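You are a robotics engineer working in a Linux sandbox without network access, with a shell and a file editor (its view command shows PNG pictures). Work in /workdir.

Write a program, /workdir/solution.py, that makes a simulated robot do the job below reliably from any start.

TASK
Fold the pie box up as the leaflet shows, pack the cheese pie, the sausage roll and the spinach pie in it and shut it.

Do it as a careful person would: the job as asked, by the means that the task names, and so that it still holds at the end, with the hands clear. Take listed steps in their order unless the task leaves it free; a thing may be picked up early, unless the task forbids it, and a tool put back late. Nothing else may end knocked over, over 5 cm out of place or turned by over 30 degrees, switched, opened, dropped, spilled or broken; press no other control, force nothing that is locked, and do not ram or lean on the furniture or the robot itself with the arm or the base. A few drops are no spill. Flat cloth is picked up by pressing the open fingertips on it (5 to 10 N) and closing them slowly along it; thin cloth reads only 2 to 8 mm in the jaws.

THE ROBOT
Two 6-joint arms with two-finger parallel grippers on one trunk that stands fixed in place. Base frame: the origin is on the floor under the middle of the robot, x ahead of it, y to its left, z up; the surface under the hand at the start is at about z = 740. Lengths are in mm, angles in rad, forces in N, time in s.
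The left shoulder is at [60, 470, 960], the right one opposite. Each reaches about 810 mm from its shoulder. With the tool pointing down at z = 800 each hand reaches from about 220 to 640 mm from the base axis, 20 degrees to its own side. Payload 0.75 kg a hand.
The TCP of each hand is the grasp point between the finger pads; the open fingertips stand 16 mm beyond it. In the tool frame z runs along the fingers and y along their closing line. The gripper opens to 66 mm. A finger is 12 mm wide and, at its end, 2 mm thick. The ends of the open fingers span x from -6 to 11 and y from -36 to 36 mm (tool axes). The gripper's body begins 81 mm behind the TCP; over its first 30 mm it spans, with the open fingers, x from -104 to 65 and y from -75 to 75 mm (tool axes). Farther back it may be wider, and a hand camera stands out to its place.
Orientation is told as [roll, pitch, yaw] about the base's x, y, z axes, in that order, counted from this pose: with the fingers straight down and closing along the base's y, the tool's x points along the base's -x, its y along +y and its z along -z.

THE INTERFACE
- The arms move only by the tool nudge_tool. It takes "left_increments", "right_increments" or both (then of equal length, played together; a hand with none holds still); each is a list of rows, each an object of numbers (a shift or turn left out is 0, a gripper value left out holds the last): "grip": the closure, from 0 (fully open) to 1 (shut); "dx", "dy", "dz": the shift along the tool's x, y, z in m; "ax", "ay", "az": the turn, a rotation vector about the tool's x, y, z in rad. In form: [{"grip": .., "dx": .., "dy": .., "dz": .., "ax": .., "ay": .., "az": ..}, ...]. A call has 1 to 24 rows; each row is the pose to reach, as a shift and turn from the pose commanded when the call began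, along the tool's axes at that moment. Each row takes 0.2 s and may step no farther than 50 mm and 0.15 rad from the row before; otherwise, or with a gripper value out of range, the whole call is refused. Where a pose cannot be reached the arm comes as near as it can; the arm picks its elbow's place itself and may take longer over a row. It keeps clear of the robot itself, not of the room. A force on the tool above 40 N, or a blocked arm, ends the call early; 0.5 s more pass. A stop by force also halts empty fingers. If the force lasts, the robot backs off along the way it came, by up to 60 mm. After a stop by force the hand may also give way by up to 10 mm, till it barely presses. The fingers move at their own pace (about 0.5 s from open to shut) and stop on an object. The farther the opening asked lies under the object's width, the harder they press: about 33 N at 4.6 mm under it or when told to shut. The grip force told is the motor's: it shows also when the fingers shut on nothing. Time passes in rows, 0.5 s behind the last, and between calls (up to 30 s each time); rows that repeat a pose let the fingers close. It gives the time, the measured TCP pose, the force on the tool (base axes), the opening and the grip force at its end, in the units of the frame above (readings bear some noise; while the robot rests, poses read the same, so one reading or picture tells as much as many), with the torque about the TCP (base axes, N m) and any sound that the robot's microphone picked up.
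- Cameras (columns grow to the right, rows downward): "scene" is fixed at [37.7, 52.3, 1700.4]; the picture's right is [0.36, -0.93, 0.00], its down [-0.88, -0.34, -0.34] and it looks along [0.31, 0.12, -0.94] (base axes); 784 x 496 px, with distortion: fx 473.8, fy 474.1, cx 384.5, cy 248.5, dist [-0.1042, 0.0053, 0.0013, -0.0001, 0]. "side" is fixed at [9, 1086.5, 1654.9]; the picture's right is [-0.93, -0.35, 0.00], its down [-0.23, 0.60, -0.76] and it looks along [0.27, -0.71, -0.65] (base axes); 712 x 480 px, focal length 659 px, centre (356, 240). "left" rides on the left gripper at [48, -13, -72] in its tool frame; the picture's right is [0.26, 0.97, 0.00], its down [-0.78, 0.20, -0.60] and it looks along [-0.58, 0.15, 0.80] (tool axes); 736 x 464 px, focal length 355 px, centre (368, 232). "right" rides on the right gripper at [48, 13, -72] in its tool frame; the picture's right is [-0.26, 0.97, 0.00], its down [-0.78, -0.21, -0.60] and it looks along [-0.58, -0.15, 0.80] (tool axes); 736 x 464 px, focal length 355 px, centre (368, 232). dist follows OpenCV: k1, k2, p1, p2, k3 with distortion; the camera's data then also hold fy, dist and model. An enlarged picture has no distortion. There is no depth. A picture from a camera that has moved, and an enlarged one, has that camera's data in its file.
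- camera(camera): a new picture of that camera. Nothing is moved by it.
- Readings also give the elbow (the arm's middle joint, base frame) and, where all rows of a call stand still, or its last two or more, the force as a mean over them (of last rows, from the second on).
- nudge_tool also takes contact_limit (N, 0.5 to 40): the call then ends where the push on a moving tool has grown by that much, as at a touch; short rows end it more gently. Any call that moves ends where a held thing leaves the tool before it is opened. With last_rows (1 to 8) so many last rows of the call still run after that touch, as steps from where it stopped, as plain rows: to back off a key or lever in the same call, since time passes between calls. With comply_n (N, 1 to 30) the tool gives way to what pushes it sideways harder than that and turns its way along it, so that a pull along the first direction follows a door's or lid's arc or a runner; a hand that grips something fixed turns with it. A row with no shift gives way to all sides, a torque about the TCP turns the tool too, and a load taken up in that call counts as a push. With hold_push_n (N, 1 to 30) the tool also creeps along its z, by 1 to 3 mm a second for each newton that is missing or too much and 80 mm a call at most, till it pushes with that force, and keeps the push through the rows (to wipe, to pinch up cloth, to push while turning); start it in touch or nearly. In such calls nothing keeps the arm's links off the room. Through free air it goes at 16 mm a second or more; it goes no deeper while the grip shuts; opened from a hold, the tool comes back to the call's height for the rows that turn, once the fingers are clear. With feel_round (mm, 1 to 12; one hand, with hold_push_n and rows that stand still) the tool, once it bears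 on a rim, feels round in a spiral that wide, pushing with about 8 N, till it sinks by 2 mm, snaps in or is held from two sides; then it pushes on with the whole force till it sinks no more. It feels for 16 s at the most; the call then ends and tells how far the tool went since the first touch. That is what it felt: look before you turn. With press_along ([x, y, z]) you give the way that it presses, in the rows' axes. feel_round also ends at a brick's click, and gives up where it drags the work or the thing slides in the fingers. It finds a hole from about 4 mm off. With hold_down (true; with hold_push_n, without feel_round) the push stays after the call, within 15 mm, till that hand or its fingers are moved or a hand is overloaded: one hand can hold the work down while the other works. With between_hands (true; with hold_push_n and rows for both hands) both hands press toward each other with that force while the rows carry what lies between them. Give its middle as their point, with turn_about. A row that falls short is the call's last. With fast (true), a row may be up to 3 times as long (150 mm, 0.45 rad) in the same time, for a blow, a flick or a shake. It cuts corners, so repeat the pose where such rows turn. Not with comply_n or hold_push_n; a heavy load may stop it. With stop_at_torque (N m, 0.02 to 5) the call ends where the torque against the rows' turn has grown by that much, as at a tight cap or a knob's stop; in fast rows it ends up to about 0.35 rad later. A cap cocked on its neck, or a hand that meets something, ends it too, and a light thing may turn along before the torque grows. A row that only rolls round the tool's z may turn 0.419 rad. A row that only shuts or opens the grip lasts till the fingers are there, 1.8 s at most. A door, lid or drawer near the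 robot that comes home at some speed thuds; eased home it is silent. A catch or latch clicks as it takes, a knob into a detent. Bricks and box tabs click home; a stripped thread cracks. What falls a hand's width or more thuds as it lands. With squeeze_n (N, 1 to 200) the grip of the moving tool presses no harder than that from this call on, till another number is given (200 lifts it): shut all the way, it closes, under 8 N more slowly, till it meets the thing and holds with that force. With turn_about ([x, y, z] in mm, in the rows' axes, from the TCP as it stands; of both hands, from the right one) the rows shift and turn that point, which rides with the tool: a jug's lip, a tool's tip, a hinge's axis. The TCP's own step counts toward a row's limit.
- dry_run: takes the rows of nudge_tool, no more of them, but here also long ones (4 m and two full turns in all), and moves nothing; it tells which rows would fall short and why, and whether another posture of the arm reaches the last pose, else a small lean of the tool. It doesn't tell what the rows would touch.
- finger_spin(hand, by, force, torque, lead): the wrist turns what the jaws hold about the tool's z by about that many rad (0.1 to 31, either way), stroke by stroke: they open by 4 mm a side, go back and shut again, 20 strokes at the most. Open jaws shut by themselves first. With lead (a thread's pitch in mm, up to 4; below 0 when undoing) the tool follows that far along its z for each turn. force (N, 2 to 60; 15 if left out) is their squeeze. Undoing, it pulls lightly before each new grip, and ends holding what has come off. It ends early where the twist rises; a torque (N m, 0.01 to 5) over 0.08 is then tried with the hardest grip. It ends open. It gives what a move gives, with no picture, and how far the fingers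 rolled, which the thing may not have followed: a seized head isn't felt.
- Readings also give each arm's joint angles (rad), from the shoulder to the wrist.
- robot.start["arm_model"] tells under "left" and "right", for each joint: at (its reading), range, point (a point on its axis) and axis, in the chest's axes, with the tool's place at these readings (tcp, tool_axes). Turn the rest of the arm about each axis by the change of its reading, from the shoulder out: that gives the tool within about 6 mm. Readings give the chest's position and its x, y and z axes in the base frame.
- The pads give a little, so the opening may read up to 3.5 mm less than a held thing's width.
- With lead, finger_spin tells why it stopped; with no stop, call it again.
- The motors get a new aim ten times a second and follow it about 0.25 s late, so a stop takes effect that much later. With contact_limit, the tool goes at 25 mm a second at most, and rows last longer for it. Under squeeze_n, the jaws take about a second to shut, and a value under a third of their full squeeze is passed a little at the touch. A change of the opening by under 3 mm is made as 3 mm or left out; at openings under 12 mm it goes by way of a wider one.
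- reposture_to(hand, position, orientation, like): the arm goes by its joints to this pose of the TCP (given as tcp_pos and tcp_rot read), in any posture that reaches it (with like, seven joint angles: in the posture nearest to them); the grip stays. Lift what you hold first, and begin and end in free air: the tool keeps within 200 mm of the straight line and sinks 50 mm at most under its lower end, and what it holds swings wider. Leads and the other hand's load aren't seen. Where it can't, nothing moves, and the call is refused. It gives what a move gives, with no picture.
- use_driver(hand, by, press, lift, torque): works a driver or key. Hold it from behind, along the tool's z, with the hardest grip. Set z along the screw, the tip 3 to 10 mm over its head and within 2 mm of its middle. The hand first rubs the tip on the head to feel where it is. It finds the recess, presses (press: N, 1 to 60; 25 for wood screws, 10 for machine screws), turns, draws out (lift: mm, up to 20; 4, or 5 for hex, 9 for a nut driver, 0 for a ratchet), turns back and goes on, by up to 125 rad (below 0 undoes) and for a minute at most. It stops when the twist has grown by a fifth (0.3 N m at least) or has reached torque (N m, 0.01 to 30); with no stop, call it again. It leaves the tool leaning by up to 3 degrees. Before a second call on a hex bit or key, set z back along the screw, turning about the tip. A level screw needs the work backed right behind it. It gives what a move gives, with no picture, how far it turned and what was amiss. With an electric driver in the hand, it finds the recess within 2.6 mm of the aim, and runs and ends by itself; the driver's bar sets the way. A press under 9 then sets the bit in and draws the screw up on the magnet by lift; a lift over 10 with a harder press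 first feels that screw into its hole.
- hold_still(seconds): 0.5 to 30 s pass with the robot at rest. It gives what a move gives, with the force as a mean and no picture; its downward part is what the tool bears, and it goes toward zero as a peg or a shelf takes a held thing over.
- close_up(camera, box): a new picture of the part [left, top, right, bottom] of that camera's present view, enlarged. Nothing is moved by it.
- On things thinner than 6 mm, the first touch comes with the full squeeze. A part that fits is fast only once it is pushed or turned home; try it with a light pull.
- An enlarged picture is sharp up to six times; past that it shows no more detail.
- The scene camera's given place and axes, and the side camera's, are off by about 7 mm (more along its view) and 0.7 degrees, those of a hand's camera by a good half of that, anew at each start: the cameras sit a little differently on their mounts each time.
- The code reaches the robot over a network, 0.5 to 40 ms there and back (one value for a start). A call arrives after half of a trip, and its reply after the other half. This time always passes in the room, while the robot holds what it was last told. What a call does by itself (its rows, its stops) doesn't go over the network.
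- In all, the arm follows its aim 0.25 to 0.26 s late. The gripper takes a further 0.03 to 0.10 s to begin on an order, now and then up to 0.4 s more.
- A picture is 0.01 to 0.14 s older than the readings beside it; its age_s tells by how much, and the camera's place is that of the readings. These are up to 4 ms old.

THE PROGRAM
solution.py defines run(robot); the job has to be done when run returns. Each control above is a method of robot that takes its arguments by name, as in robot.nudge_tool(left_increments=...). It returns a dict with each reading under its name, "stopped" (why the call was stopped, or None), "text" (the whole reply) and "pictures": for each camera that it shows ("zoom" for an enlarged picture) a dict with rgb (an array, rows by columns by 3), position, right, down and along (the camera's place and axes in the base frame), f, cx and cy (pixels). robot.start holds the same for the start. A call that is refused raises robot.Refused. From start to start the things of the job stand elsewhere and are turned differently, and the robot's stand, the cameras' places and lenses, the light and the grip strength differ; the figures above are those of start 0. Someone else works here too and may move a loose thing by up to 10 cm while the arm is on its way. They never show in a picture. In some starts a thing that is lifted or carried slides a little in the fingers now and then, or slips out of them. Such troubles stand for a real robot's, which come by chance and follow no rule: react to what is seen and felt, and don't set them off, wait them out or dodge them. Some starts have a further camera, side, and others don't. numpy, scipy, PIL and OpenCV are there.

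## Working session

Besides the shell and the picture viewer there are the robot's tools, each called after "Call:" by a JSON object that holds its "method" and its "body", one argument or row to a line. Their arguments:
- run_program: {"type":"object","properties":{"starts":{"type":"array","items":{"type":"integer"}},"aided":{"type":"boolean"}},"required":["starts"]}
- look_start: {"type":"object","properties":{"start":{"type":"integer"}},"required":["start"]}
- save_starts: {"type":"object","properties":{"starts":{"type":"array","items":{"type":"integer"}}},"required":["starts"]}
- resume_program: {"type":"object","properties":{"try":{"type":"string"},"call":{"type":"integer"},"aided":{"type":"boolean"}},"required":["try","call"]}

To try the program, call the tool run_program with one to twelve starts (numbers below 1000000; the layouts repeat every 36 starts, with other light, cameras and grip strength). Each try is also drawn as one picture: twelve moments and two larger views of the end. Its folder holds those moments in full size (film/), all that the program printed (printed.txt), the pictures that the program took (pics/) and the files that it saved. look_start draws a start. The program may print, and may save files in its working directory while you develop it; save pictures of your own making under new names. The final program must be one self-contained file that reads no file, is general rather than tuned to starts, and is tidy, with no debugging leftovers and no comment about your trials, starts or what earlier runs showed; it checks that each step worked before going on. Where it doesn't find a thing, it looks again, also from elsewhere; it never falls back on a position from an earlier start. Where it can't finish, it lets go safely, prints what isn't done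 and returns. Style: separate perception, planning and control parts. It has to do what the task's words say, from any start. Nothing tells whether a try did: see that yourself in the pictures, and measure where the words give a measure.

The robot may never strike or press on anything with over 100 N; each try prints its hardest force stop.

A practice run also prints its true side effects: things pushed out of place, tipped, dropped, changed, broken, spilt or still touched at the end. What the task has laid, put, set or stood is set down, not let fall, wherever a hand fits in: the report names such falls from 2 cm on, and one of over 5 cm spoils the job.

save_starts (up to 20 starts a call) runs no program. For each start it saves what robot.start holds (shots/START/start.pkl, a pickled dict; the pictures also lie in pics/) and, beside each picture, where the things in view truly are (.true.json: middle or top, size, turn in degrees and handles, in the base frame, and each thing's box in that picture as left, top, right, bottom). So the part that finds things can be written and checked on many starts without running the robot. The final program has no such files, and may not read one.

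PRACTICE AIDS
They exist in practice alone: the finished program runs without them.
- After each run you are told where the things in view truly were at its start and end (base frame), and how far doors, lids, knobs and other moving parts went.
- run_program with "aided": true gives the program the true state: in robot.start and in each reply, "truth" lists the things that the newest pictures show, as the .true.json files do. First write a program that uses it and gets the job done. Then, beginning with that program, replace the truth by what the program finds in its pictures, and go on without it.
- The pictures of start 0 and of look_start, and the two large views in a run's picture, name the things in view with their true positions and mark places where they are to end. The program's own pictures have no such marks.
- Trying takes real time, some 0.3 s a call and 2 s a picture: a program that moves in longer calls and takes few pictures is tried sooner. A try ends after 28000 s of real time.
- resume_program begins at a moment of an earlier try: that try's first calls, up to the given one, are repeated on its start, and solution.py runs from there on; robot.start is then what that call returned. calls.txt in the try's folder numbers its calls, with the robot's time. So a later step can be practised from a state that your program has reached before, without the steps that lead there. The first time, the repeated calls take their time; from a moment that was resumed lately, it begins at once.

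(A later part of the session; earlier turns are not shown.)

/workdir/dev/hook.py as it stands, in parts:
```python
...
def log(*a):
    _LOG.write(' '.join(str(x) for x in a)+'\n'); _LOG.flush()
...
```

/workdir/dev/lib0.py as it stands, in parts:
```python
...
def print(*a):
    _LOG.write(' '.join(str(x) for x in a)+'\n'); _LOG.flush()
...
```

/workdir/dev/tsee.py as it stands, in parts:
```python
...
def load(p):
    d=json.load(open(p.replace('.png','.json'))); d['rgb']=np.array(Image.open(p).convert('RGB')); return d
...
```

Call:
{"method": "run_program", "body": {
  "starts": [2,3,4,6,7,10],
  "aided": true
}}

```text
start 2: the program ran to its end; ended at 878 s after 507 calls; force stops 0; side effects: none; picture: runs/069_start2/film.png
truly, at the start (base frame, mm): pie box middle [310.0, 160.0, 741.0], turned -111.0 degrees; cheese pie middle [374.0, -105.0, 754.0], turned -175.0 degrees; pie box inside top [314.0, 159.0, 742.0], turned -111.0 degrees; sausage roll middle [382.0, -193.0, 755.0], turned -175.0 degrees; spinach pie middle [390.0, -280.0, 754.0], turned -175.0 degrees; pie box back wall middle [395.0, 129.0, 741.0], turned to -0.0 degrees (shut 90.0, open 0.0); pie box right back ear middle [353.0, 22.0, 741.0], turned to 0.0 degrees (shut 90.0, open 0.0); pie box right outer wall middle [267.0, 45.0, 741.0], turned to -0.0 degrees (shut 90.0, open 0.0); pie box right wall top middle [255.0, 13.0, 741.0], turned to 0.0 degrees (shut 90.0, open 0.0); pie box lid middle [478.0, 97.0, 741.0], turned to -0.0 degrees (shut 90.0, open 0.0); pie box right lid wing middle [442.0, -3.0, 741.0], turned to 0.0 degrees (shut 90.0, open 0.0); pastry tray middle [382.0, -193.0, 744.0], turned -175.0 degrees; pie box right inner wall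 middle [243.0, -19.0, 741.0], turned to 0.0 degrees (shut 90.0, open 0.0); pie box front wall middle [225.0, 192.0, 741.0], turned to 0.0 degrees (shut 90.0, open 0.0); pie box right front ear middle [186.0, 84.0, 741.0], turned to -0.0 degrees (shut 90.0, open 0.0); pie box left back ear middle [433.0, 236.0, 741.0], turned to 0.0 degrees (shut 90.0, open 0.0)
truly, at the end (base frame, mm): pie box middle [372.0, 149.0, 741.0], turned -86.0 degrees; cheese pie middle [388.0, 201.0, 752.0], turned 3.0 degrees; pie box inside top [376.0, 149.0, 742.0], turned -86.0 degrees; sausage roll middle [370.0, 148.0, 753.0], turned 4.0 degrees; spinach pie middle [398.0, 102.0, 752.0], turned -6.0 degrees; dehumidifier fan middle [480.0, -640.0, 910.0], turned to -0.0 degrees (shut 0.0, open 360.0); pie box left wall top middle [366.0, 237.0, 805.0], turned to 87.7 degrees (shut 90.0, open 0.0); pie box left outer wall middle [365.0, 239.0, 773.0], turned to 89.6 degrees (shut 90.0, open 0.0); pie box left lid wing middle [366.0, 230.0, 779.0], turned to 91.4 degrees (shut 90.0, open 0.0); pie box left front ear middle [333.0, 235.0, 772.0], turned to 89.5 degrees (shut 90.0, open 0.0); pie box left inner wall middle [366.0, 234.0, 774.0], turned to 91.7 degrees (shut 90.0, open 0.0); pie box left back ear middle [398.0, 239.0, 771.0], turned to 89.5 degrees (shut 90.0, open 0.0); pie box lid middle [372.0, 149.0, 803.0], turned to 91.2 degrees (shut 90.0, open 0.0); pastry tray middle [382.0, -193.0, 744.0], turned -175.0 degrees; pie box front wall middle [313.0, 145.0, 773.0], turned to 89.4 degrees (shut 90.0, open 0.0); pie box tuck flap middle [315.0, 145.0, 772.0], turned to 88.4 degrees (shut 90.0, open 0.0)
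truly, parts that move: pie box back wall turns from 90 (shut) to 0 (open) degrees: -0 at the start, -0 to 148.3 on the way, 90.9 at the end; pie box right back ear turns from 90 (shut) to 0 (open) degrees: 0 at the start, -21.7 to 157.7 on the way, 89.5 at the end; pie box right outer wall turns from 90 (shut) to 0 (open) degrees: -0 at the start, -0.1 to 90.4 on the way, 89.6 at the end; pie box right wall top turns from 90 (shut) to 0 (open) degrees: 0 at the start, -0.2 to 103.6 on the way, 90 at the end; pie box lid turns from 90 (shut) to 0 (open) degrees: -0 at the start, -0.9 to 91.2 on the way, 91.2 at the end; pie box right lid wing turns from 90 (shut) to 0 (open) degrees: 0 at the start, 0 to 152.5 on the way, 90.1 at the end; pie box right inner wall turns from 90 (shut) to 0 (open) degrees: 0 at the start, -0.1 to 102.6 on the way, 89.4 at the end; pie box front wall turns from 90 (shut) to 0 (open) degrees: 0 at the start, 0 to 143.1 on the way, 89.4 at the end
The box is folded, packed and shut.

start 3: the program ran to its end; ended at 885 s after 522 calls; force stops 0; side effects: none; picture: runs/069_start3/film.png
truly, at the start (base frame, mm): pie box middle [343.0, 175.0, 741.0], turned -70.0 degrees; cheese pie middle [356.0, -75.0, 756.0], turned -163.0 degrees; pie box inside top [347.0, 177.0, 742.0], turned -70.0 degrees; sausage roll middle [381.0, -159.0, 756.0], turned -163.0 degrees; spinach pie middle [406.0, -243.0, 754.0], turned -163.0 degrees; pie box back wall middle [429.0, 206.0, 741.0], turned to -0.1 degrees (shut 90.0, open 0.0); pie box left outer wall middle [301.0, 291.0, 741.0], turned to -0.0 degrees (shut 90.0, open 0.0); pie box front wall middle [259.0, 145.0, 741.0], turned to 0.1 degrees (shut 90.0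, open 0.0); pie box left back ear middle [388.0, 313.0, 741.0], turned to -0.0 degrees (shut 90.0, open 0.0); pie box right outer wall middle [385.0, 60.0, 741.0], turned to 0.0 degrees (shut 90.0, open 0.0); pie box right back ear middle [466.0, 98.0, 741.0], turned to -0.0 degrees (shut 90.0, open 0.0); pie box lid middle [513.0, 237.0, 741.0], turned to 0.0 degrees (shut 90.0, open 0.0); pie box left wall top middle [290.0, 323.0, 741.0], turned to 0.0 degrees (shut 90.0, open 0.0); pie box left front ear middle [221.0, 253.0, 741.0], turned to -0.0 degrees (shut 90.0, open 0.0); pastry tray middle [381.0, -159.0, 745.0], turned -163.0 degrees; pie box right front ear middle [299.0, 38.0, 741.0], turned to -0.0 degrees (shut 90.0, open 0.0)
truly, at the end (base frame, mm): pie box middle [380.0, 153.0, 741.0], turned -85.0 degrees; cheese pie middle [400.0, 207.0, 752.0], turned 2.0 degrees; pie box inside top [384.0, 154.0, 742.0], turned -85.0 degrees; sausage roll middle [385.0, 154.0, 753.0], turned 5.0 degrees; spinach pie middle [415.0, 109.0, 752.0], turned -3.0 degrees; dehumidifier fan middle [530.0, -590.0, 910.0], turned to -0.0 degrees (shut 0.0, open 360.0); pie box left lid wing middle [409.0, 238.0, 864.0], turned to 91.3 degrees (shut 90.0, open 0.0); pie box left wall top middle [373.0, 242.0, 805.0], turned to 88.7 degrees (shut 90.0, open 0.0); pie box tuck flap middle [415.0, 156.0, 933.0], turned to 63.8 degrees (shut 90.0, open 0.0); pie box left outer wall middle [373.0, 244.0, 773.0], turned to 89.6 degrees (shut 90.0, open 0.0); pie box left front ear middle [341.0, 239.0, 772.0], turned to 89.5 degrees (shut 90.0, open 0.0); pie box left inner wall middle [373.0, 239.0, 774.0], turned to 90.7 degrees (shut 90.0, open 0.0); pie box left back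 ear middle [405.0, 244.0, 771.0], turned to 89.5 degrees (shut 90.0, open 0.0); dehumidifier switch middle [401.0, -770.0, 915.0], turned to -0.0 degrees (shut 0.0, open 56.0); pie box lid middle [440.0, 158.0, 862.0], turned to -0.9 degrees (shut 90.0, open 0.0); pie box front wall middle [322.0, 148.0, 773.0], turned to 89.6 degrees (shut 90.0, open 0.0)
truly, parts that move: pie box back wall turns from 90 (shut) to 0 (open) degrees: -0.1 at the start, -0.1 to 148.1 on the way, 90 at the end; pie box left outer wall turns from 90 (shut) to 0 (open) degrees: -0 at the start, -0.6 to 90.4 on the way, 89.6 at the end; pie box front wall turns from 90 (shut) to 0 (open) degrees: 0.1 at the start, -0 to 142.4 on the way, 89.6 at the end; pie box left back ear turns from 90 (shut) to 0 (open) degrees: -0 at the start, -30.1 to 157.1 on the way, 89.5 at the end; pie box right outer wall turns from 90 (shut) to 0 (open) degrees: 0 at the start, -2.8 to 90.4 on the way, 89.6 at the end; pie box right back ear turns from 90 (shut) to 0 (open) degrees: -0 at the start, -21.4 to 156.9 on the way, 89.5 at the end; pie box lid turns from 90 (shut) to 0 (open) degrees: 0 at the start, -2.2 to 1.8 on the way, -0.9 at the end; pie box left wall top turns from 90 (shut) to 0 (open) degrees: 0 at the start, -0.2 to 100.7 on the way, 88.7 at the end
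Not done: fold the lid's right wing; shut the lid

start 4: the program ran to its end; ended at 875 s after 508 calls; force stops 0; side effects: pb cheese broken; picture: runs/069_start4/film.png
truly, at the start (base frame, mm): pie box middle [361.0, 217.0, 741.0], turned -76.0 degrees; cheese pie middle [321.0, -169.0, 754.0], turned -85.0 degrees; pie box inside top [365.0, 218.0, 742.0], turned -76.0 degrees; sausage roll middle [408.0, -161.0, 755.0], turned -85.0 degrees; spinach pie middle [496.0, -154.0, 754.0], turned -85.0 degrees; pie box right front ear middle [302.0, 85.0, 741.0], turned to -0.0 degrees (shut 90.0, open 0.0); pie box right outer wall middle [390.0, 98.0, 741.0], turned to -0.0 degrees (shut 90.0, open 0.0); pie box front wall middle [274.0, 196.0, 741.0], turned to 0.0 degrees (shut 90.0, open 0.0); pie box right wall top middle [398.0, 64.0, 741.0], turned to 0.0 degrees (shut 90.0, open 0.0); pastry tray middle [408.0, -161.0, 744.0], turned -85.0 degrees; pie box right inner wall middle [406.0, 32.0, 741.0], turned to 0.0 degrees (shut 90.0, open 0.0); pie box right back ear middle [475.0, 127.0, 741.0], turned to 0.0 degrees (shut 90.0, open 0.0); pie box back wall middle [449.0, 239.0, 741.0], turned to -0.0 degrees (shut 90.0, open 0.0); pie box left front ear middle [248.0, 308.0, 741.0], turned to -0.0 degrees (shut 90.0, open 0.0); pie box left outer wall middle [332.0, 337.0, 741.0], turned to -0.0 degrees (shut 90.0, open 0.0); pie box left back ear middle [421.0, 349.0, 741.0], turned to 0.0 degrees (shut 90.0, open 0.0)
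truly, at the end (base frame, mm): pie box middle [373.0, 152.0, 741.0], turned -86.0 degrees; pie box inside top [377.0, 152.0, 742.0], turned -86.0 degrees; sausage roll middle [378.0, 154.0, 753.0], turned 5.0 degrees; spinach pie middle [403.0, 104.0, 752.0], turned 108.0 degrees; dehumidifier fan middle [530.0, -640.0, 910.0], turned to -0.0 degrees (shut 0.0, open 360.0); pie box left wall top middle [367.0, 241.0, 805.0], turned to 88.4 degrees (shut 90.0, open 0.0); pie box left lid wing middle [364.0, 234.0, 790.0], turned to 91.5 degrees (shut 90.0, open 0.0); pie box left outer wall middle [366.0, 243.0, 773.0], turned to 89.6 degrees (shut 90.0, open 0.0); pie box left front ear middle [334.0, 238.0, 772.0], turned to 89.5 degrees (shut 90.0, open 0.0); pie box left inner wall middle [367.0, 238.0, 774.0], turned to 91.0 degrees (shut 90.0, open 0.0); pie box left back ear middle [399.0, 243.0, 772.0], turned to 89.5 degrees (shut 90.0, open 0.0); pie box lid middle [375.0, 152.0, 814.0], turned to 81.9 degrees (shut 90.0, open 0.0); pie box tuck flap middle [318.0, 148.0, 793.0], turned to 96.2 degrees (shut 90.0, open 0.0); pie box front wall middle [314.0, 148.0, 773.0], turned to 89.4 degrees (shut 90.0, open 0.0); pie box back wall middle [432.0, 156.0, 773.0], turned to 89.6 degrees (shut 90.0, open 0.0); pastry tray middle [408.0, -161.0, 744.0], turned -85.0 degrees
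truly, parts that move: pie box right front ear turns from 90 (shut) to 0 (open) degrees: -0 at the start, -8.3 to 148.1 on the way, 89.5 at the end; pie box right outer wall turns from 90 (shut) to 0 (open) degrees: -0 at the start, -0 to 90.4 on the way, 89.6 at the end; pie box front wall turns from 90 (shut) to 0 (open) degrees: 0 at the start, 0 to 144.9 on the way, 89.4 at the end; pie box right wall top turns from 90 (shut) to 0 (open) degrees: 0 at the start, -0.1 to 102.3 on the way, 89.4 at the end; pie box right inner wall turns from 90 (shut) to 0 (open) degrees: 0 at the start, 0 to 107.7 on the way, 90 at the end; pie box right back ear turns from 90 (shut) to 0 (open) degrees: 0 at the start, -20.5 to 156.4 on the way, 89.5 at the end; pie box back wall turns from 90 (shut) to 0 (open) degrees: -0 at the start, -0 to 147.8 on the way, 89.6 at the end; pie box left front ear turns from 90 (shut) to 0 (open) degrees: -0 at the start, -27 to 156.6 on the way, 89.5 at the end
The box is folded, packed and shut.

start 6: the program ran to its end; ended at 910 s after 515 calls; force stops 0; side effects: none; picture: runs/069_start6/film.png
truly, at the start (base frame, mm): pie box middle [361.0, 111.0, 741.0], turned -65.0 degrees; cheese pie middle [539.0, -210.0, 754.0], turned 106.0 degrees; pie box inside top [365.0, 113.0, 742.0], turned -65.0 degrees; sausage roll middle [455.0, -234.0, 755.0], turned 106.0 degrees; spinach pie middle [370.0, -259.0, 754.0], turned 106.0 degrees; pie box front wall middle [279.0, 73.0, 741.0], turned to 0.0 degrees (shut 90.0, open 0.0); pie box back wall middle [443.0, 150.0, 741.0], turned to -0.0 degrees (shut 90.0, open 0.0); pie box left outer wall middle [309.0, 222.0, 741.0], turned to -0.0 degrees (shut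 90.0, open 0.0); pie box right outer wall middle [413.0, 0.0, 741.0], turned to -0.0 degrees (shut 90.0, open 0.0); pie box left front ear middle [232.0, 177.0, 741.0], turned to -0.0 degrees (shut 90.0, open 0.0); pie box right front ear middle [329.0, -30.0, 741.0], turned to -0.0 degrees (shut 90.0, open 0.0); pastry tray middle [455.0, -234.0, 744.0], turned 106.0 degrees; pie box left wall top middle [294.0, 253.0, 741.0], turned to 0.0 degrees (shut 90.0, open 0.0); pie box right wall top middle [428.0, -31.0, 741.0], turned to 0.0 degrees (shut 90.0, open 0.0); pie box left back ear middle [393.0, 252.0, 741.0], turned to 0.0 degrees (shut 90.0, open 0.0); pie box right back ear middle [490.0, 45.0, 741.0], turned to 0.0 degrees (shut 90.0, open 0.0)
truly, at the end (base frame, mm): pie box middle [314.0, 153.0, 741.0], turned -96.0 degrees; cheese pie middle [338.0, 201.0, 752.0], turned 173.0 degrees; pie box inside top [318.0, 153.0, 742.0], turned -96.0 degrees; sausage roll middle [326.0, 151.0, 753.0], turned 172.0 degrees; spinach pie middle [335.0, 100.0, 752.0], turned -108.0 degrees; pie box left lid wing middle [355.0, 235.0, 862.0], turned to 82.0 degrees (shut 90.0, open 0.0); pie box left wall top middle [324.0, 241.0, 805.0], turned to 89.6 degrees (shut 90.0, open 0.0); pie box tuck flap middle [336.0, 151.0, 922.0], turned to 80.7 degrees (shut 90.0, open 0.0); pie box left outer wall middle [324.0, 244.0, 773.0], turned to 89.6 degrees (shut 90.0, open 0.0); pie box left front ear middle [292.0, 245.0, 772.0], turned to 89.5 degrees (shut 90.0, open 0.0); pie box left inner wall middle [324.0, 238.0, 774.0], turned to 89.9 degrees (shut 90.0, open 0.0); pie box left back ear middle [357.0, 238.0, 772.0], turned to 89.5 degrees (shut 90.0, open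 0.0); dehumidifier fan middle [530.0, -690.0, 910.0], turned to -0.0 degrees (shut 0.0, open 360.0); pie box lid middle [369.0, 147.0, 862.0], turned to 5.4 degrees (shut 90.0, open 0.0); pastry tray middle [455.0, -234.0, 744.0], turned 106.0 degrees; pie box front wall middle [256.0, 159.0, 773.0], turned to 89.6 degrees (shut 90.0, open 0.0)
truly, parts that move: pie box front wall turns from 90 (shut) to 0 (open) degrees: 0 at the start, -0.8 to 143 on the way, 89.6 at the end; pie box back wall turns from 90 (shut) to 0 (open) degrees: -0 at the start, -0 to 148.1 on the way, 89.1 at the end; pie box left outer wall turns from 90 (shut) to 0 (open) degrees: -0 at the start, -0.7 to 90.4 on the way, 89.6 at the end; pie box right outer wall turns from 90 (shut) to 0 (open) degrees: -0 at the start, -1.1 to 90.4 on the way, 89.6 at the end; pie box left front ear turns from 90 (shut) to 0 (open) degrees: -0 at the start, -27.4 to 151.1 on the way, 89.5 at the end; pie box right front ear turns from 90 (shut) to 0 (open) degrees: -0 at the start, -6.3 to 149.2 on the way, 89.5 at the end; pie box left wall top turns from 90 (shut) to 0 (open) degrees: 0 at the start, -0.2 to 103.2 on the way, 89.6 at the end; pie box right wall top turns from 90 (shut) to 0 (open) degrees: 0 at the start, -0.2 to 102.6 on the way, 89.9 at the end
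Could not shut the lid: the box is not to be seen as it should be
Not done: shut the lid

start 7: the program ran to its end; ended at 895 s after 510 calls; force stops 0; side effects: none; picture: runs/069_start7/film.png
truly, at the start (base frame, mm): pie box middle [301.0, 275.0, 741.0], turned -129.0 degrees; cheese pie middle [496.0, -110.0, 754.0], turned 88.0 degrees; pie box inside top [304.0, 272.0, 742.0], turned -129.0 degrees; sausage roll middle [408.0, -107.0, 755.0], turned 88.0 degrees; spinach pie middle [320.0, -104.0, 754.0], turned 88.0 degrees; pie box back wall middle [372.0, 219.0, 741.0], turned to -0.0 degrees (shut 90.0, open 0.0); pie box left outer wall middle [377.0, 371.0, 741.0], turned to -0.0 degrees (shut 90.0, open 0.0); pie box left back ear middle [441.0, 309.0, 741.0], turned to 0.0 degrees (shut 90.0, open 0.0); pie box left wall top middle [399.0, 398.0, 741.0], turned to 0.0 degrees (shut 90.0, open 0.0); pie box front wall middle [230.0, 331.0, 741.0], turned to 0.0 degrees (shut 90.0, open 0.0); pie box left front ear middle [302.0, 420.0, 741.0], turned to -0.0 degrees (shut 90.0, open 0.0); pie box lid middle [441.0, 163.0, 741.0], turned to -0.0 degrees (shut 90.0, open 0.0); pie box left inner wall middle [420.0, 424.0, 741.0], turned to 0.0 degrees (shut 90.0, open 0.0); pie box right back ear middle [299.0, 130.0, 741.0], turned to 0.0 degrees (shut 90.0, open 0.0); pie box left lid wing middle [509.0, 245.0, 741.0], turned to 0.0 degrees (shut 90.0, open 0.0); pie box right outer wall middle [224.0, 179.0, 741.0], turned to -0.0 degrees (shut 90.0, open 0.0)
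truly, at the end (base frame, mm): pie box middle [374.0, 150.0, 741.0], turned -87.0 degrees; cheese pie middle [393.0, 201.0, 752.0], turned 3.0 degrees; pie box inside top [378.0, 150.0, 742.0], turned -87.0 degrees; sausage roll middle [385.0, 149.0, 753.0], turned -177.0 degrees; spinach pie middle [407.0, 98.0, 752.0], turned -119.0 degrees; dehumidifier fan middle [480.0, -590.0, 910.0], turned to -0.0 degrees (shut 0.0, open 360.0); pie box left wall top middle [369.0, 238.0, 805.0], turned to 88.4 degrees (shut 90.0, open 0.0); pie box left outer wall middle [369.0, 240.0, 773.0], turned to 89.6 degrees (shut 90.0, open 0.0); pie box left lid wing middle [368.0, 231.0, 780.0], turned to 93.1 degrees (shut 90.0, open 0.0); pie box left front ear middle [336.0, 236.0, 772.0], turned to 89.5 degrees (shut 90.0, open 0.0); pie box left inner wall middle [369.0, 235.0, 774.0], turned to 91.0 degrees (shut 90.0, open 0.0); pie box left back ear middle [401.0, 240.0, 771.0], turned to 89.5 degrees (shut 90.0, open 0.0); pie box lid middle [374.0, 150.0, 804.0], turned to 90.1 degrees (shut 90.0, open 0.0); pie box tuck flap middle [317.0, 146.0, 774.0], turned to 89.5 degrees (shut 90.0, open 0.0); pie box front wall middle [315.0, 146.0, 773.0], turned to 89.3 degrees (shut 90.0, open 0.0); pie box back wall middle [432.0, 153.0, 773.0], turned to 91.1 degrees (shut 90.0, open 0.0)
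truly, parts that move: pie box back wall turns from 90 (shut) to 0 (open) degrees: -0 at the start, -0 to 148.2 on the way, 91.1 at the end; pie box left outer wall turns from 90 (shut) to 0 (open) degrees: -0 at the start, -0.3 to 90.4 on the way, 89.6 at the end; pie box left back ear turns from 90 (shut) to 0 (open) degrees: 0 at the start, -27.4 to 157.2 on the way, 89.5 at the end; pie box left wall top turns from 90 (shut) to 0 (open) degrees: 0 at the start, -0.2 to 102.3 on the way, 88.4 at the end; pie box front wall turns from 90 (shut) to 0 (open) degrees: 0 at the start, 0 to 143.2 on the way, 89.3 at the end; pie box left front ear turns from 90 (shut) to 0 (open) degrees: -0 at the start, -27.7 to 152.5 on the way, 89.5 at the end; pie box lid turns from 90 (shut) to 0 (open) degrees: -0 at the start, -1.1 to 90.1 on the way, 90.1 at the end; pie box left inner wall turns from 90 (shut) to 0 (open) degrees: 0 at the start, 0 to 106.5 on the way, 91 at the end
The box is folded, packed and shut.

start 10: the program ran to its end; ended at 871 s after 489 calls; force stops 0; side effects: none; picture: runs/069_start10/film.png
truly, at the start (base frame, mm): pie box middle [351.0, 91.0, 741.0], turned -82.0 degrees; cheese pie middle [305.0, -238.0, 754.0], turned -109.0 degrees; pie box inside top [355.0, 91.0, 742.0], turned -82.0 degrees; sausage roll middle [388.0, -267.0, 755.0], turned -109.0 degrees; spinach pie middle [471.0, -296.0, 754.0], turned -109.0 degrees; pastry tray middle [388.0, -267.0, 744.0], turned -109.0 degrees; pie box front wall middle [262.0, 77.0, 741.0], turned to 0.0 degrees (shut 90.0, open 0.0); pie box right front ear middle [280.0, -36.0, 741.0], turned to -0.0 degrees (shut 90.0, open 0.0); pie box right outer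 wall middle [369.0, -31.0, 741.0], turned to -0.0 degrees (shut 90.0, open 0.0); pie box right wall top middle [374.0, -65.0, 741.0], turned to 0.0 degrees (shut 90.0, open 0.0); pie box left front ear middle [246.0, 191.0, 741.0], turned to -0.0 degrees (shut 90.0, open 0.0); pie box right inner wall middle [379.0, -98.0, 741.0], turned to 0.0 degrees (shut 90.0, open 0.0); pie box back wall middle [441.0, 104.0, 741.0], turned to -0.0 degrees (shut 90.0, open 0.0); pie box left outer wall middle [333.0, 212.0, 741.0], turned to -0.0 degrees (shut 90.0, open 0.0); pie box right back ear middle [456.0, -9.0, 741.0], turned to 0.0 degrees (shut 90.0, open 0.0); pie box left wall top middle [328.0, 246.0, 741.0], turned to 0.0 degrees (shut 90.0, open 0.0)
truly, at the end (base frame, mm): pie box middle [362.0, 152.0, 741.0], turned -85.0 degrees; cheese pie middle [376.0, 207.0, 752.0], turned 3.0 degrees; pie box inside top [366.0, 153.0, 742.0], turned -85.0 degrees; sausage roll middle [370.0, 155.0, 753.0], turned 6.0 degrees; spinach pie middle [396.0, 106.0, 752.0], turned 62.0 degrees; pie box left wall top middle [354.0, 241.0, 805.0], turned to 88.7 degrees (shut 90.0, open 0.0); pie box left outer wall middle [353.0, 243.0, 773.0], turned to 89.6 degrees (shut 90.0, open 0.0); pie box left lid wing middle [354.0, 234.0, 779.0], turned to 90.4 degrees (shut 90.0, open 0.0); pie box left inner wall middle [354.0, 238.0, 774.0], turned to 90.6 degrees (shut 90.0, open 0.0); pie box left front ear middle [321.0, 237.0, 772.0], turned to 89.5 degrees (shut 90.0, open 0.0); pie box left back ear middle [385.0, 243.0, 771.0], turned to 89.5 degrees (shut 90.0, open 0.0); pastry tray middle [388.0, -267.0, 744.0], turned -109.0 degrees; dehumidifier fan middle [530.0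, -740.0, 910.0], turned to -0.0 degrees (shut 0.0, open 360.0); pie box lid middle [362.0, 152.0, 803.0], turned to 90.8 degrees (shut 90.0, open 0.0); pie box front wall middle [303.0, 147.0, 773.0], turned to 89.3 degrees (shut 90.0, open 0.0); pie box tuck flap middle [305.0, 147.0, 772.0], turned to 88.8 degrees (shut 90.0, open 0.0)
truly, parts that move: pie box front wall turns from 90 (shut) to 0 (open) degrees: 0 at the start, 0 to 144.9 on the way, 89.3 at the end; pie box right front ear turns from 90 (shut) to 0 (open) degrees: -0 at the start, -8.4 to 150.1 on the way, 89.5 at the end; pie box right outer wall turns from 90 (shut) to 0 (open) degrees: -0 at the start, -2.8 to 90.4 on the way, 89.6 at the end; pie box right wall top turns from 90 (shut) to 0 (open) degrees: 0 at the start, -0.1 to 102.8 on the way, 89.8 at the end; pie box left front ear turns from 90 (shut) to 0 (open) degrees: -0 at the start, -26.7 to 153.6 on the way, 89.5 at the end; pie box right inner wall turns from 90 (shut) to 0 (open) degrees: 0 at the start, -0.2 to 106.8 on the way, 89.5 at the end; pie box back wall turns from 90 (shut) to 0 (open) degrees: -0 at the start, -0 to 148 on the way, 91.1 at the end; pie box left outer wall turns from 90 (shut) to 0 (open) degrees: -0 at the start, -0.4 to 90.4 on the way, 89.6 at the end
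The box is folded, packed and shut.
```

```bash
cd /workdir && cat > ov <<'E'
#!/bin/bash
# ov RUN : overview
for d in runs/$(printf %03d $((10#$1)))_start*; do echo "${d##*/}: $(tail -1 $d/printed.txt | cut -c1-90)"; grep -a '^!!\|^END\|LOST\|left the tool\|heard: [^c]' $d/log.txt | cut -c1-${W:-210}; done
E
chmod +x ov; ./ov 69
```

```text
069_start10: The box is folded, packed and shut.
END t871 cpu58 box(362,152,-85) FW=89 BW=91 LID=91 TK=89 LW=90 RW=90 ch[-54 19 12]/88/0 sa[-2 8 13]/-89/0 sp[49 30 12]/-33/0
069_start2: The box is folded, packed and shut.
END t878 cpu60 box(372,149,-86) FW=89 BW=91 LID=91 TK=88 LW=91 RW=90 ch[-51 20 12]/89/0 sa[1 -2 13]/-90/0 sp[49 23 12]/80/0
069_start3: Not done: fold the lid's right wing; shut the lid
END t885 cpu61 box(380,153,-85) FW=90 BW=90 TK=64 LW=91 RW=93 ch[-52 25 12]/87/0 sa[-1 5 13]/-90/0 sp[47 31 12]/82/0
069_start4: The box is folded, packed and shut.
END t875 cpu61 box(373,152,-86) FW=89 BW=90 LID=82 TK=96 LW=92 RW=92 ch[-54 23 10]/86/0 sa[-2 5 13]/-89/0 sp[50 27 12]/14/0
069_start6: Not done: shut the lid
  look #510 v5  2.0s d[-1 18 4] r[-1 -0 10] LID+38 TK+28 LOST
!! shut the lid: the box is not to be seen as it should be perceive<perceive<perceive<look<confirm<approach<take<set_at<shut
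END t910 cpu64 box(314,153,-96) FW=90 BW=89 LID=5 TK=81 LW=82 RW=90 ch[-50 19 12]/89/0 sa[1 12 13]/88/0 sp[51 26 12]/-11/0
069_start7: The box is folded, packed and shut.
END t895 cpu63 box(374,150,-87) FW=89 BW=91 LID=90 TK=90 LW=93 RW=92 ch[-50 22 12]/-90/0 sa[2 11 13]/-90/0 sp[54 30 12]/-32/0
```

```bash
cd /workdir; ./st 69:4 'pack the cheese|shut' | cut -c1-130;  ./st 69:6 'shut' | cut -c1-150; ./lg 69:3 | tail -12 | cut -c1-130
```

```text
069_start4
== pack the cheese pie  #341 t590 cpu43 box(407,150,-72) FW=90 BW=88
 #342 pk w27 F[-2 -5 2] in tool [-172 189 -42] z14 yaw-85 tilt0 FW~0 BW~0
 #342 r[89 3 33] w27 F[4 -3 2] box(407,150,-72) 
 #343 pk w27 F[5 8 -0] in tool [-172 187 28] z14 yaw-85 tilt0 FW~0 BW~0
 #344 pk w27 F[3 1 2] in tool [-63 251 267] z14 yaw-85 tilt0 FW~0 BW~0
 #344 r[530 -208 271] w27 F[0 3 2] box(407,150,-72) FW=89 BW=89
 #345 pk w27 F[4 -0 2] in tool [-25 274 280] z14 yaw-85 tilt0 FW~0 BW~0
 #351 l[-90 2 47] w6 F[-3 6 4] box(349,98,-2) 
 #355 l[-92 2 46] w28 F[-1 3 1] box(349,97,-2) 
 #360 pk w66 F[-3 -4 1] in tool [-20 -0 81] z14 yaw-85 tilt0 FW~0 BW~0
  spot #361 cheese pie scene [-6 -1] hand [-2 0] -1
 #362 pk w66 F[1 1 0] in tool [-3 -2 32] z14 yaw-85 tilt0 FW~0 BW~0
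 #363 pk w66 F[1 1 1] in tool [4 -3 14] z14 yaw-85 tilt0 FW~0 BW~0
 #364 pk w66 F[1 2 2] in tool [4 -3 14] z14 yaw-85 tilt0 FW~0 BW~0
 #365 pk w47 F[-1 -1 3] in tool [4 -1 11] z15 yaw-87 tilt0 FW~0 BW~0
 #366 pk w47 F[1 -0 -2] in tool [4 0 13] z103 yaw-85 tilt4 FW~0 BW~0
 #367 pk w47 F[-4 -8 0] in tool [2 -2 13] z139 yaw107 tilt2 FW~0 BW~0
 #368 pk w47 F[-4 -8 0] in tool [1 -2 13] z104 yaw88 tilt8 FW~0 BW~0
 #371 pk w47 F[-5 -6 1] in tool [1 -2 12] z65 yaw88 tilt13 FW~0 BW~0
 #372 pk w47 F[-5 -9 0] in tool [2 -1 12] z33 yaw87 tilt17 FW~0 BW~0
 #373 pk w47 F[-5 -8 1] in tool [1 -2 12] z23 yaw88 tilt17 FW~0 BW~0
 #374 pk w59 F[-1 -2 0] in tool [-4 -0 23] z12 yaw86 tilt0 FW~0 BW~0
 #374 r[-45 24 20] w59 F[-1 -2 0] box(344,97,-2) 
 #375 pk w59 F[5 7 -1] in tool [-20 -15 107] z12 yaw86 tilt0 FW~0 BW~0
 #376 pk w59 F[3 1 1] in tool [-29 562 290] z12 yaw86 tilt0 FW~0 BW~0
== shut the lid  #484 t820 cpu59 box(383,152,-85) FW=90 BW=90 TK=68 LW=91 RW=92 ch[-53 23 12]/85/0 sa[-2 3 13]/-90/0 sp[50 25 12]/
 #485 l[-25 28 195] w28 F[-1 -0 1] box(383,152,-85) TK=65 
 #491 l[-9 66 193] w60 F[0 0 2] box(383,152,-85) TK=68 
 #492 l[-9 44 181] w60 F[3 6 0] box(383,152,-85) BW=91 LID=8 TK=79 
 #493 l[-9 16 161] w60 F[3 5 1] box(383,152,-85) LID=22 TK=88 
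 #494 l[-8 -8 133] w54 F[4 5 -0] box(382,152,-85) LID=32 TK=102 
 #495 l[-9 -4 133] w45 F[-4 -5 4] box(372,151,-85) LID=33 TK=111 
 #496 l[-9 -7 122] w40 F[3 3 1] box(372,151,-85) LID=39 TK=123 
 #497 l[-7 -13 111] w37 F[3 2 1] box(373,151,-85) LID=48 TK=128 
 #498 l[-8 -17 103] w37 F[3 1 1] box(373,151,-85) LID=54 
 #499 l[-7 -23 89] w38 F[1 0 4] box(375,151,-85) LID=65 TK=126 
 #500 l[-8 -31 90] w52 F[-4 -2 2] box(376,152,-86) LID=66 TK=105 
 #501 l[-8 -36 87] w62 F[-2 -1 2] box(374,152,-86) FW=89 LID=70 TK=103 
 #502 l[-8 -37 84] w62 F[-5 -2 7] box(373,152,-86) LID=77 TK=100 
 #503 l[-8 -38 80] w61 F[-8 -6 17] box(373,152,-86) LID=83 TK=96 LW=92 
 #504 box(373,152,-86) BW=90 LID=86 TK=93 
 #505 l[-11 -39 128] w62 F[-0 -0 -2] box(373,152,-86) LID=82 TK=96 
  look #508 v1 ag0.99/280 0.7s d[0 0 2] r[-0 -0 -1] LID+5 TK-7
END t875 cpu61 box(373,152,-86) FW=89 BW=90 LID=82 TK=96 LW=92 RW=92 ch[-54 23 10]/86/0 sa[-2 5 13]/-89/0 sp[50 27 12]/14/0
069_start6
== shut the lid  #479 t832 cpu58 box(381,150,-87) FW=90 BW=90 TK=62 LW=83 RW=90 ch[-51 22 12]/87/0 sa[0 4 13]/89/0 sp[50 27 12]/-11/0
 #487 l[-12 48 182] w60 F[4 6 0] box(381,150,-87) BW=91 LID=7 TK=74 
 #488 l[-12 20 162] w60 F[3 5 1] box(381,150,-87) LID=21 TK=84 
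 #489 l[-11 1 138] w54 F[3 6 3] box(379,151,-86) LID=25 TK=102 
 #490 l[-10 7 137] w45 F[-4 -1 5] box(367,150,-86) LID=24 TK=112 
 #491 l[-11 13 128] w39 F[3 4 4] box(360,149,-86) TK=131 LW=82 
 #492 l[-11 16 120] w38 F[2 4 4] box(355,149,-86) TK=140 
 #493 l[-11 22 109] w38 F[3 3 4] box(341,146,-86) TK=144 
 #494 l[-11 29 94] w38 F[1 2 6] box(331,147,-86) TK=136 
 #495 l[-12 31 90] w52 F[-2 -1 1] box(314,145,-88) LID=12 TK=86 
 #496 l[-10 27 89] w61 F[-3 -2 2] box(312,145,-87) LID=10 TK=88 
 #497 l[-10 31 93] w62 F[-4 -1 14] box(312,144,-87) TK=91  LID~0
 #498 l[-8 31 92] w61 F[-5 -3 23] box(312,144,-87) z4 tilt4 BW=90 LID=5 TK=101 
 #499 box(312,144,-87) z4 tilt4 BW=89 LID=6 
 #500 l[-10 36 130] w61 F[-0 0 -2] box(301,149,-86) BW=90 TK=65  LID~0
 #501 l[-299 47 276] w61 F[0 2 1] box(301,149,-87) BW=89 LID=8 TK=64 
  look #503 v1 ag0.65/206 0.7s d[-2 32 4] r[-1 -0 1] LID+36 TK+54
== shut the lid  #503 t890 cpu60 box(301,149,-87) FW=90 BW=89 LID=8 TK=64 LW=82 RW=90 ch[-50 20 12]/89/0 sa[1 12 13]/89/0 sp[49 26 12]/-11/0
 #505 l[-86 -6 122] w26 F[-1 -1 2] box(311,153,-94) LID=6 TK=114 
  look #510 v5  2.0s d[-1 18 4] r[-1 -0 10] LID+38 TK+28 LOST
!! shut the lid: the box is not to be seen as it should be perceive<perceive<perceive<look<confirm<approach<take<set_at<shut
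 #511 l[-87 -14 120] w26 F[-1 -2 -1] box(314,153,-96) LID=5 TK=88 
 #512 l[-84 -24 170] w26 F[-0 1 -2] box(314,153,-96) TK=81 
  look #515 v1 ag0.97/233 0.9s d[-1 5 4] r[-1 -0 -0] TK+44
END t910 cpu64 box(314,153,-96) FW=90 BW=89 LID=5 TK=81 LW=82 RW=90 ch[-50 19 12]/89/0 sa[1 12 13]/88/0 sp[51 26 12]/-11/0
  look #439 v2 ag0.94/337 0.3s d[-2 -0 -0] r[-1 0 0] 
  look #444 v1 ag0.97/346 0.2s d[-2 -1 -0] r[-1 0 0] 
  look #447 v2 ag0.88/516 0.3s d[-2 -0 -0] r[-1 0 -0] 
  look #463 v3 ag0.94/536 1.0s d[-2 -0 1] r[0 0 -0] 
== fold the tuck flap  #463 t789 cpu56 box(383,153,-86) FW=89 BW=90 LW=91 ch[-51 24 12]/87/0 sa[0 5 13]/-89/0 sp[47 30 12]/82/0
  look #477 v3 ag0.98/499 1.1s d[-2 -0 1] r[0 0 -0] 
== fold the lid's right wing  #477 t809 cpu58 box(380,154,-85) FW=90 BW=90 TK=64 LW=91 ch[-52 24 12]/87/0 sa[-1 4 13]/-89/0 sp[47 
  look #482 v3 ag0.85/371 0.5s d[-2 -1 2] r[0 1 -0] 
  look #500 v3 ag0.87/353 0.9s d[-2 -1 2] r[0 0 -1] RW-21 
== fold the lid's right wing  #500 t846 cpu60 box(380,153,-85) FW=90 BW=90 TK=67 LW=91 RW=92 ch[-52 25 13]/87/0 sa[-1 5 13]/-89/0 
  look #514 v3 ag0.87/353 0.8s d[-2 -0 1] r[0 0 -1] RW-22 
END t885 cpu61 box(380,153,-85) FW=90 BW=90 TK=64 LW=91 RW=93 ch[-52 25 12]/87/0 sa[-1 5 13]/-90/0 sp[47 31 12]/82/0
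```

```bash
cd /workdir && ./st 69:6,3 "fold the lid's left wing|fold the tuck" 2 | cut -c1-110 | grep -v '^=='; for s in 2 3 4 6 7 10; do echo $s $(grep -a '^== \(fold the tuck\|shut\|fold the lid.s right\)' runs/069_start$s/log.txt | grep -o '[LR]W=[0-9]*\|TK=[0-9]*') max $(grep -ao 'LW=[0-9]*' runs/069_start$s/log.txt | sort -t= -k2 -n | tail -1) $(grep -ao ' RW=[0-9]*' runs/069_start$s/log.txt | sort -t= -k2 -n | tail -1); done; python3 - <<'E'
import json,glob
t=json.load(open(glob.glob('/workdir/shots/0/pics/*scene.true.json')[0])); t=t if isinstance(t,list) else t.get('things',t)
for x in t:
    if 'pie box' not in x['name']: print(x['name'],x.get('size'))
E
cat dev/looks.py
```

```text
069_start3
 #435 l[-88 5 45] w6 F[-0 -2 6] box(340,96,-4) 
 #436 l[-89 6 45] w6 F[3 3 -2] box(378,143,-76) 
 #437 l[-89 5 45] w6 F[-1 -1 -1] box(383,150,-86) 
 #448 r[67 59 102] w39 F[5 -5 2] box(383,151,-85) 
 #449 r[67 60 102] w1 F[5 -5 2] box(383,151,-85) BW=90
 #450 l[-167 111 130] w55 F[0 2 2] box(383,152,-86) 
 #452 l[-118 73 117] w55 F[-1 6 -3] box(380,151,-84) LW=29
 #453 l[-95 52 118] w58 F[-1 5 -3] box(381,151,-85) LW=76
 #454 l[-68 49 116] w55 F[-2 -4 1] box(382,152,-85) LW=114
 #455 l[-52 50 117] w41 F[-3 -5 2] box(382,152,-86) LW=138
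 #456 l[-46 51 117] w23 F[-2 -5 1] box(383,153,-86) LW=153
 #457 box(383,153,-86) LW=154
 #458 l[-66 45 117] w56 F[2 4 -3] box(383,153,-86) LW=114
 #459 l[-96 45 118] w59 F[0 4 -3] box(383,153,-86) LW=91
 #466 l[-31 102 218] w56 F[3 6 1] box(383,153,-86) FW=90 
 #467 l[-30 77 218] w55 F[4 8 0] box(379,154,-84) TK=15 
 #468 l[-29 56 202] w58 F[3 7 3] box(379,154,-84) BW=91 TK=54 
 #469 l[-28 51 177] w58 F[-1 1 4] box(379,154,-84) TK=95 
 #470 l[-28 51 161] w52 F[1 2 4] box(379,154,-85) BW=90 TK=120 
 #472 l[-29 45 173] w58 F[-1 -0 -2] box(380,154,-85) TK=99 
 #473 l[-29 44 197] w58 F[-1 -1 -3] box(380,154,-85) TK=70 
 #474 l[-28 45 243] w58 F[-1 -0 -2] box(380,154,-85) TK=64 
069_start6
 #415 l[-90 8 45] w5 F[3 2 -3] box(375,140,-77) 
 #416 l[-90 7 45] w5 F[3 1 -1] box(378,145,-87) 
 #428 r[65 65 103] w1 F[5 -3 2] box(380,145,-87) 
 #429 l[-168 111 130] w56 F[-0 1 2] box(380,146,-87) 
 #431 l[-120 77 117] w55 F[-0 5 -4] box(376,146,-85) LW=33
 #432 l[-96 56 118] w58 F[-2 3 -3] box(377,146,-86) LW=80
 #433 l[-69 51 118] w56 F[-2 -4 1] box(378,147,-87) LW=115
 #434 l[-52 56 119] w40 F[-2 -4 1] box(378,147,-87) LW=140
 #435 l[-47 56 118] w23 F[-2 -4 0] box(379,148,-87) LW=153
 #437 l[-64 43 118] w56 F[2 3 -3] box(381,149,-88) LW=114
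 #438 l[-95 41 118] w59 F[2 3 -3] box(382,149,-88) LW=83
 #439 l[-141 43 134] w59 F[0 3 -4] box(381,149,-88) 
 #446 l[-33 85 221] w56 F[3 8 0] box(377,149,-86) BW=90 TK=14 
 #447 l[-32 62 205] w58 F[2 7 2] box(377,149,-86) TK=53 
 #448 l[-31 58 179] w59 F[-0 1 4] box(377,149,-86) TK=94 
 #449 l[-28 57 163] w52 F[0 0 4] box(377,150,-86) TK=120 
 #451 l[-29 53 177] w58 F[-1 1 -2] box(378,150,-87) TK=97 
 #452 l[-30 52 202] w61 F[-0 1 -2] box(378,150,-87) FW=90 TK=67 
 #453 l[-29 53 246] w61 F[1 0 -2] box(378,150,-87) TK=63 
2 LW=92 TK=65 LW=92 TK=66 LW=92 RW=90 max LW=155 RW=152
3 LW=91 TK=64 LW=91 TK=67 LW=91 RW=92 max LW=154 RW=155
4 LW=92 TK=65 LW=91 TK=68 LW=91 RW=92 max LW=154 RW=155
6 LW=83 TK=63 LW=83 TK=62 LW=83 RW=90 TK=64 LW=82 RW=90 max LW=153 RW=152
7 LW=93 TK=66 LW=93 TK=69 LW=93 RW=93 max LW=157 RW=156
10 LW=91 TK=65 LW=91 TK=66 LW=91 RW=90 max LW=153 RW=152
cheese pie [64.0, 54.0, 21.0]
sausage roll [85.0, 33.0, 22.0]
spinach pie [54.0, 54.0, 20.0]
pastry tray [140.0, 280.0, 8.0]
# offline access to recorded looks
exec(open('/workdir/dev/tsee.py').read()); exec(open('/workdir/src/g2_eyes.py').read())
import os
SH={n:{'front':'FW','back':'BW','lid':'LID','tuck':'TK'}.get(n) or ''.join(w[0] for w in n.split()).upper() for n in PANELS}
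def fv(v,p=0): return '[%s]'%' '.join('%.*f'%(p,x) for x in v)
def unraw(r): return Box(Pose(r[0],r[1]),r[2])
def rundirs(spec):
    "62 or 62:5"
    r,_,s=str(spec).partition(':'); return sorted(glob.glob('/workdir/runs/%03d_start%s'%(int(r),s or '*')))
def looks(spec):
    for d in rundirs(spec):
        for L in pickle.load(open(d+'/rec.pkl','rb'))['looks']: L['dir']=d; L['n']=L['pics'][-1]['n']; yield L
def views(L):
    M=picmap(L['dir']); P=[load(M[m['n']]) for m in L['pics']]
    return P,[View(p,Pose(m['p'],m['R']),m['focus'],m['slack']) for p,m in zip(P,L['pics'])]

def picmap(d):
    n=[int(l.split()[0]) for l in open(d+'/calls.txt') if 'close_up' in l]; f=sorted(glob.glob(d+'/pics/*_zoom.png'),key=lambda x:int(os.path.basename(x).split('_')[0]))
    return dict(zip(n[len(n)-len(f):],f))
```

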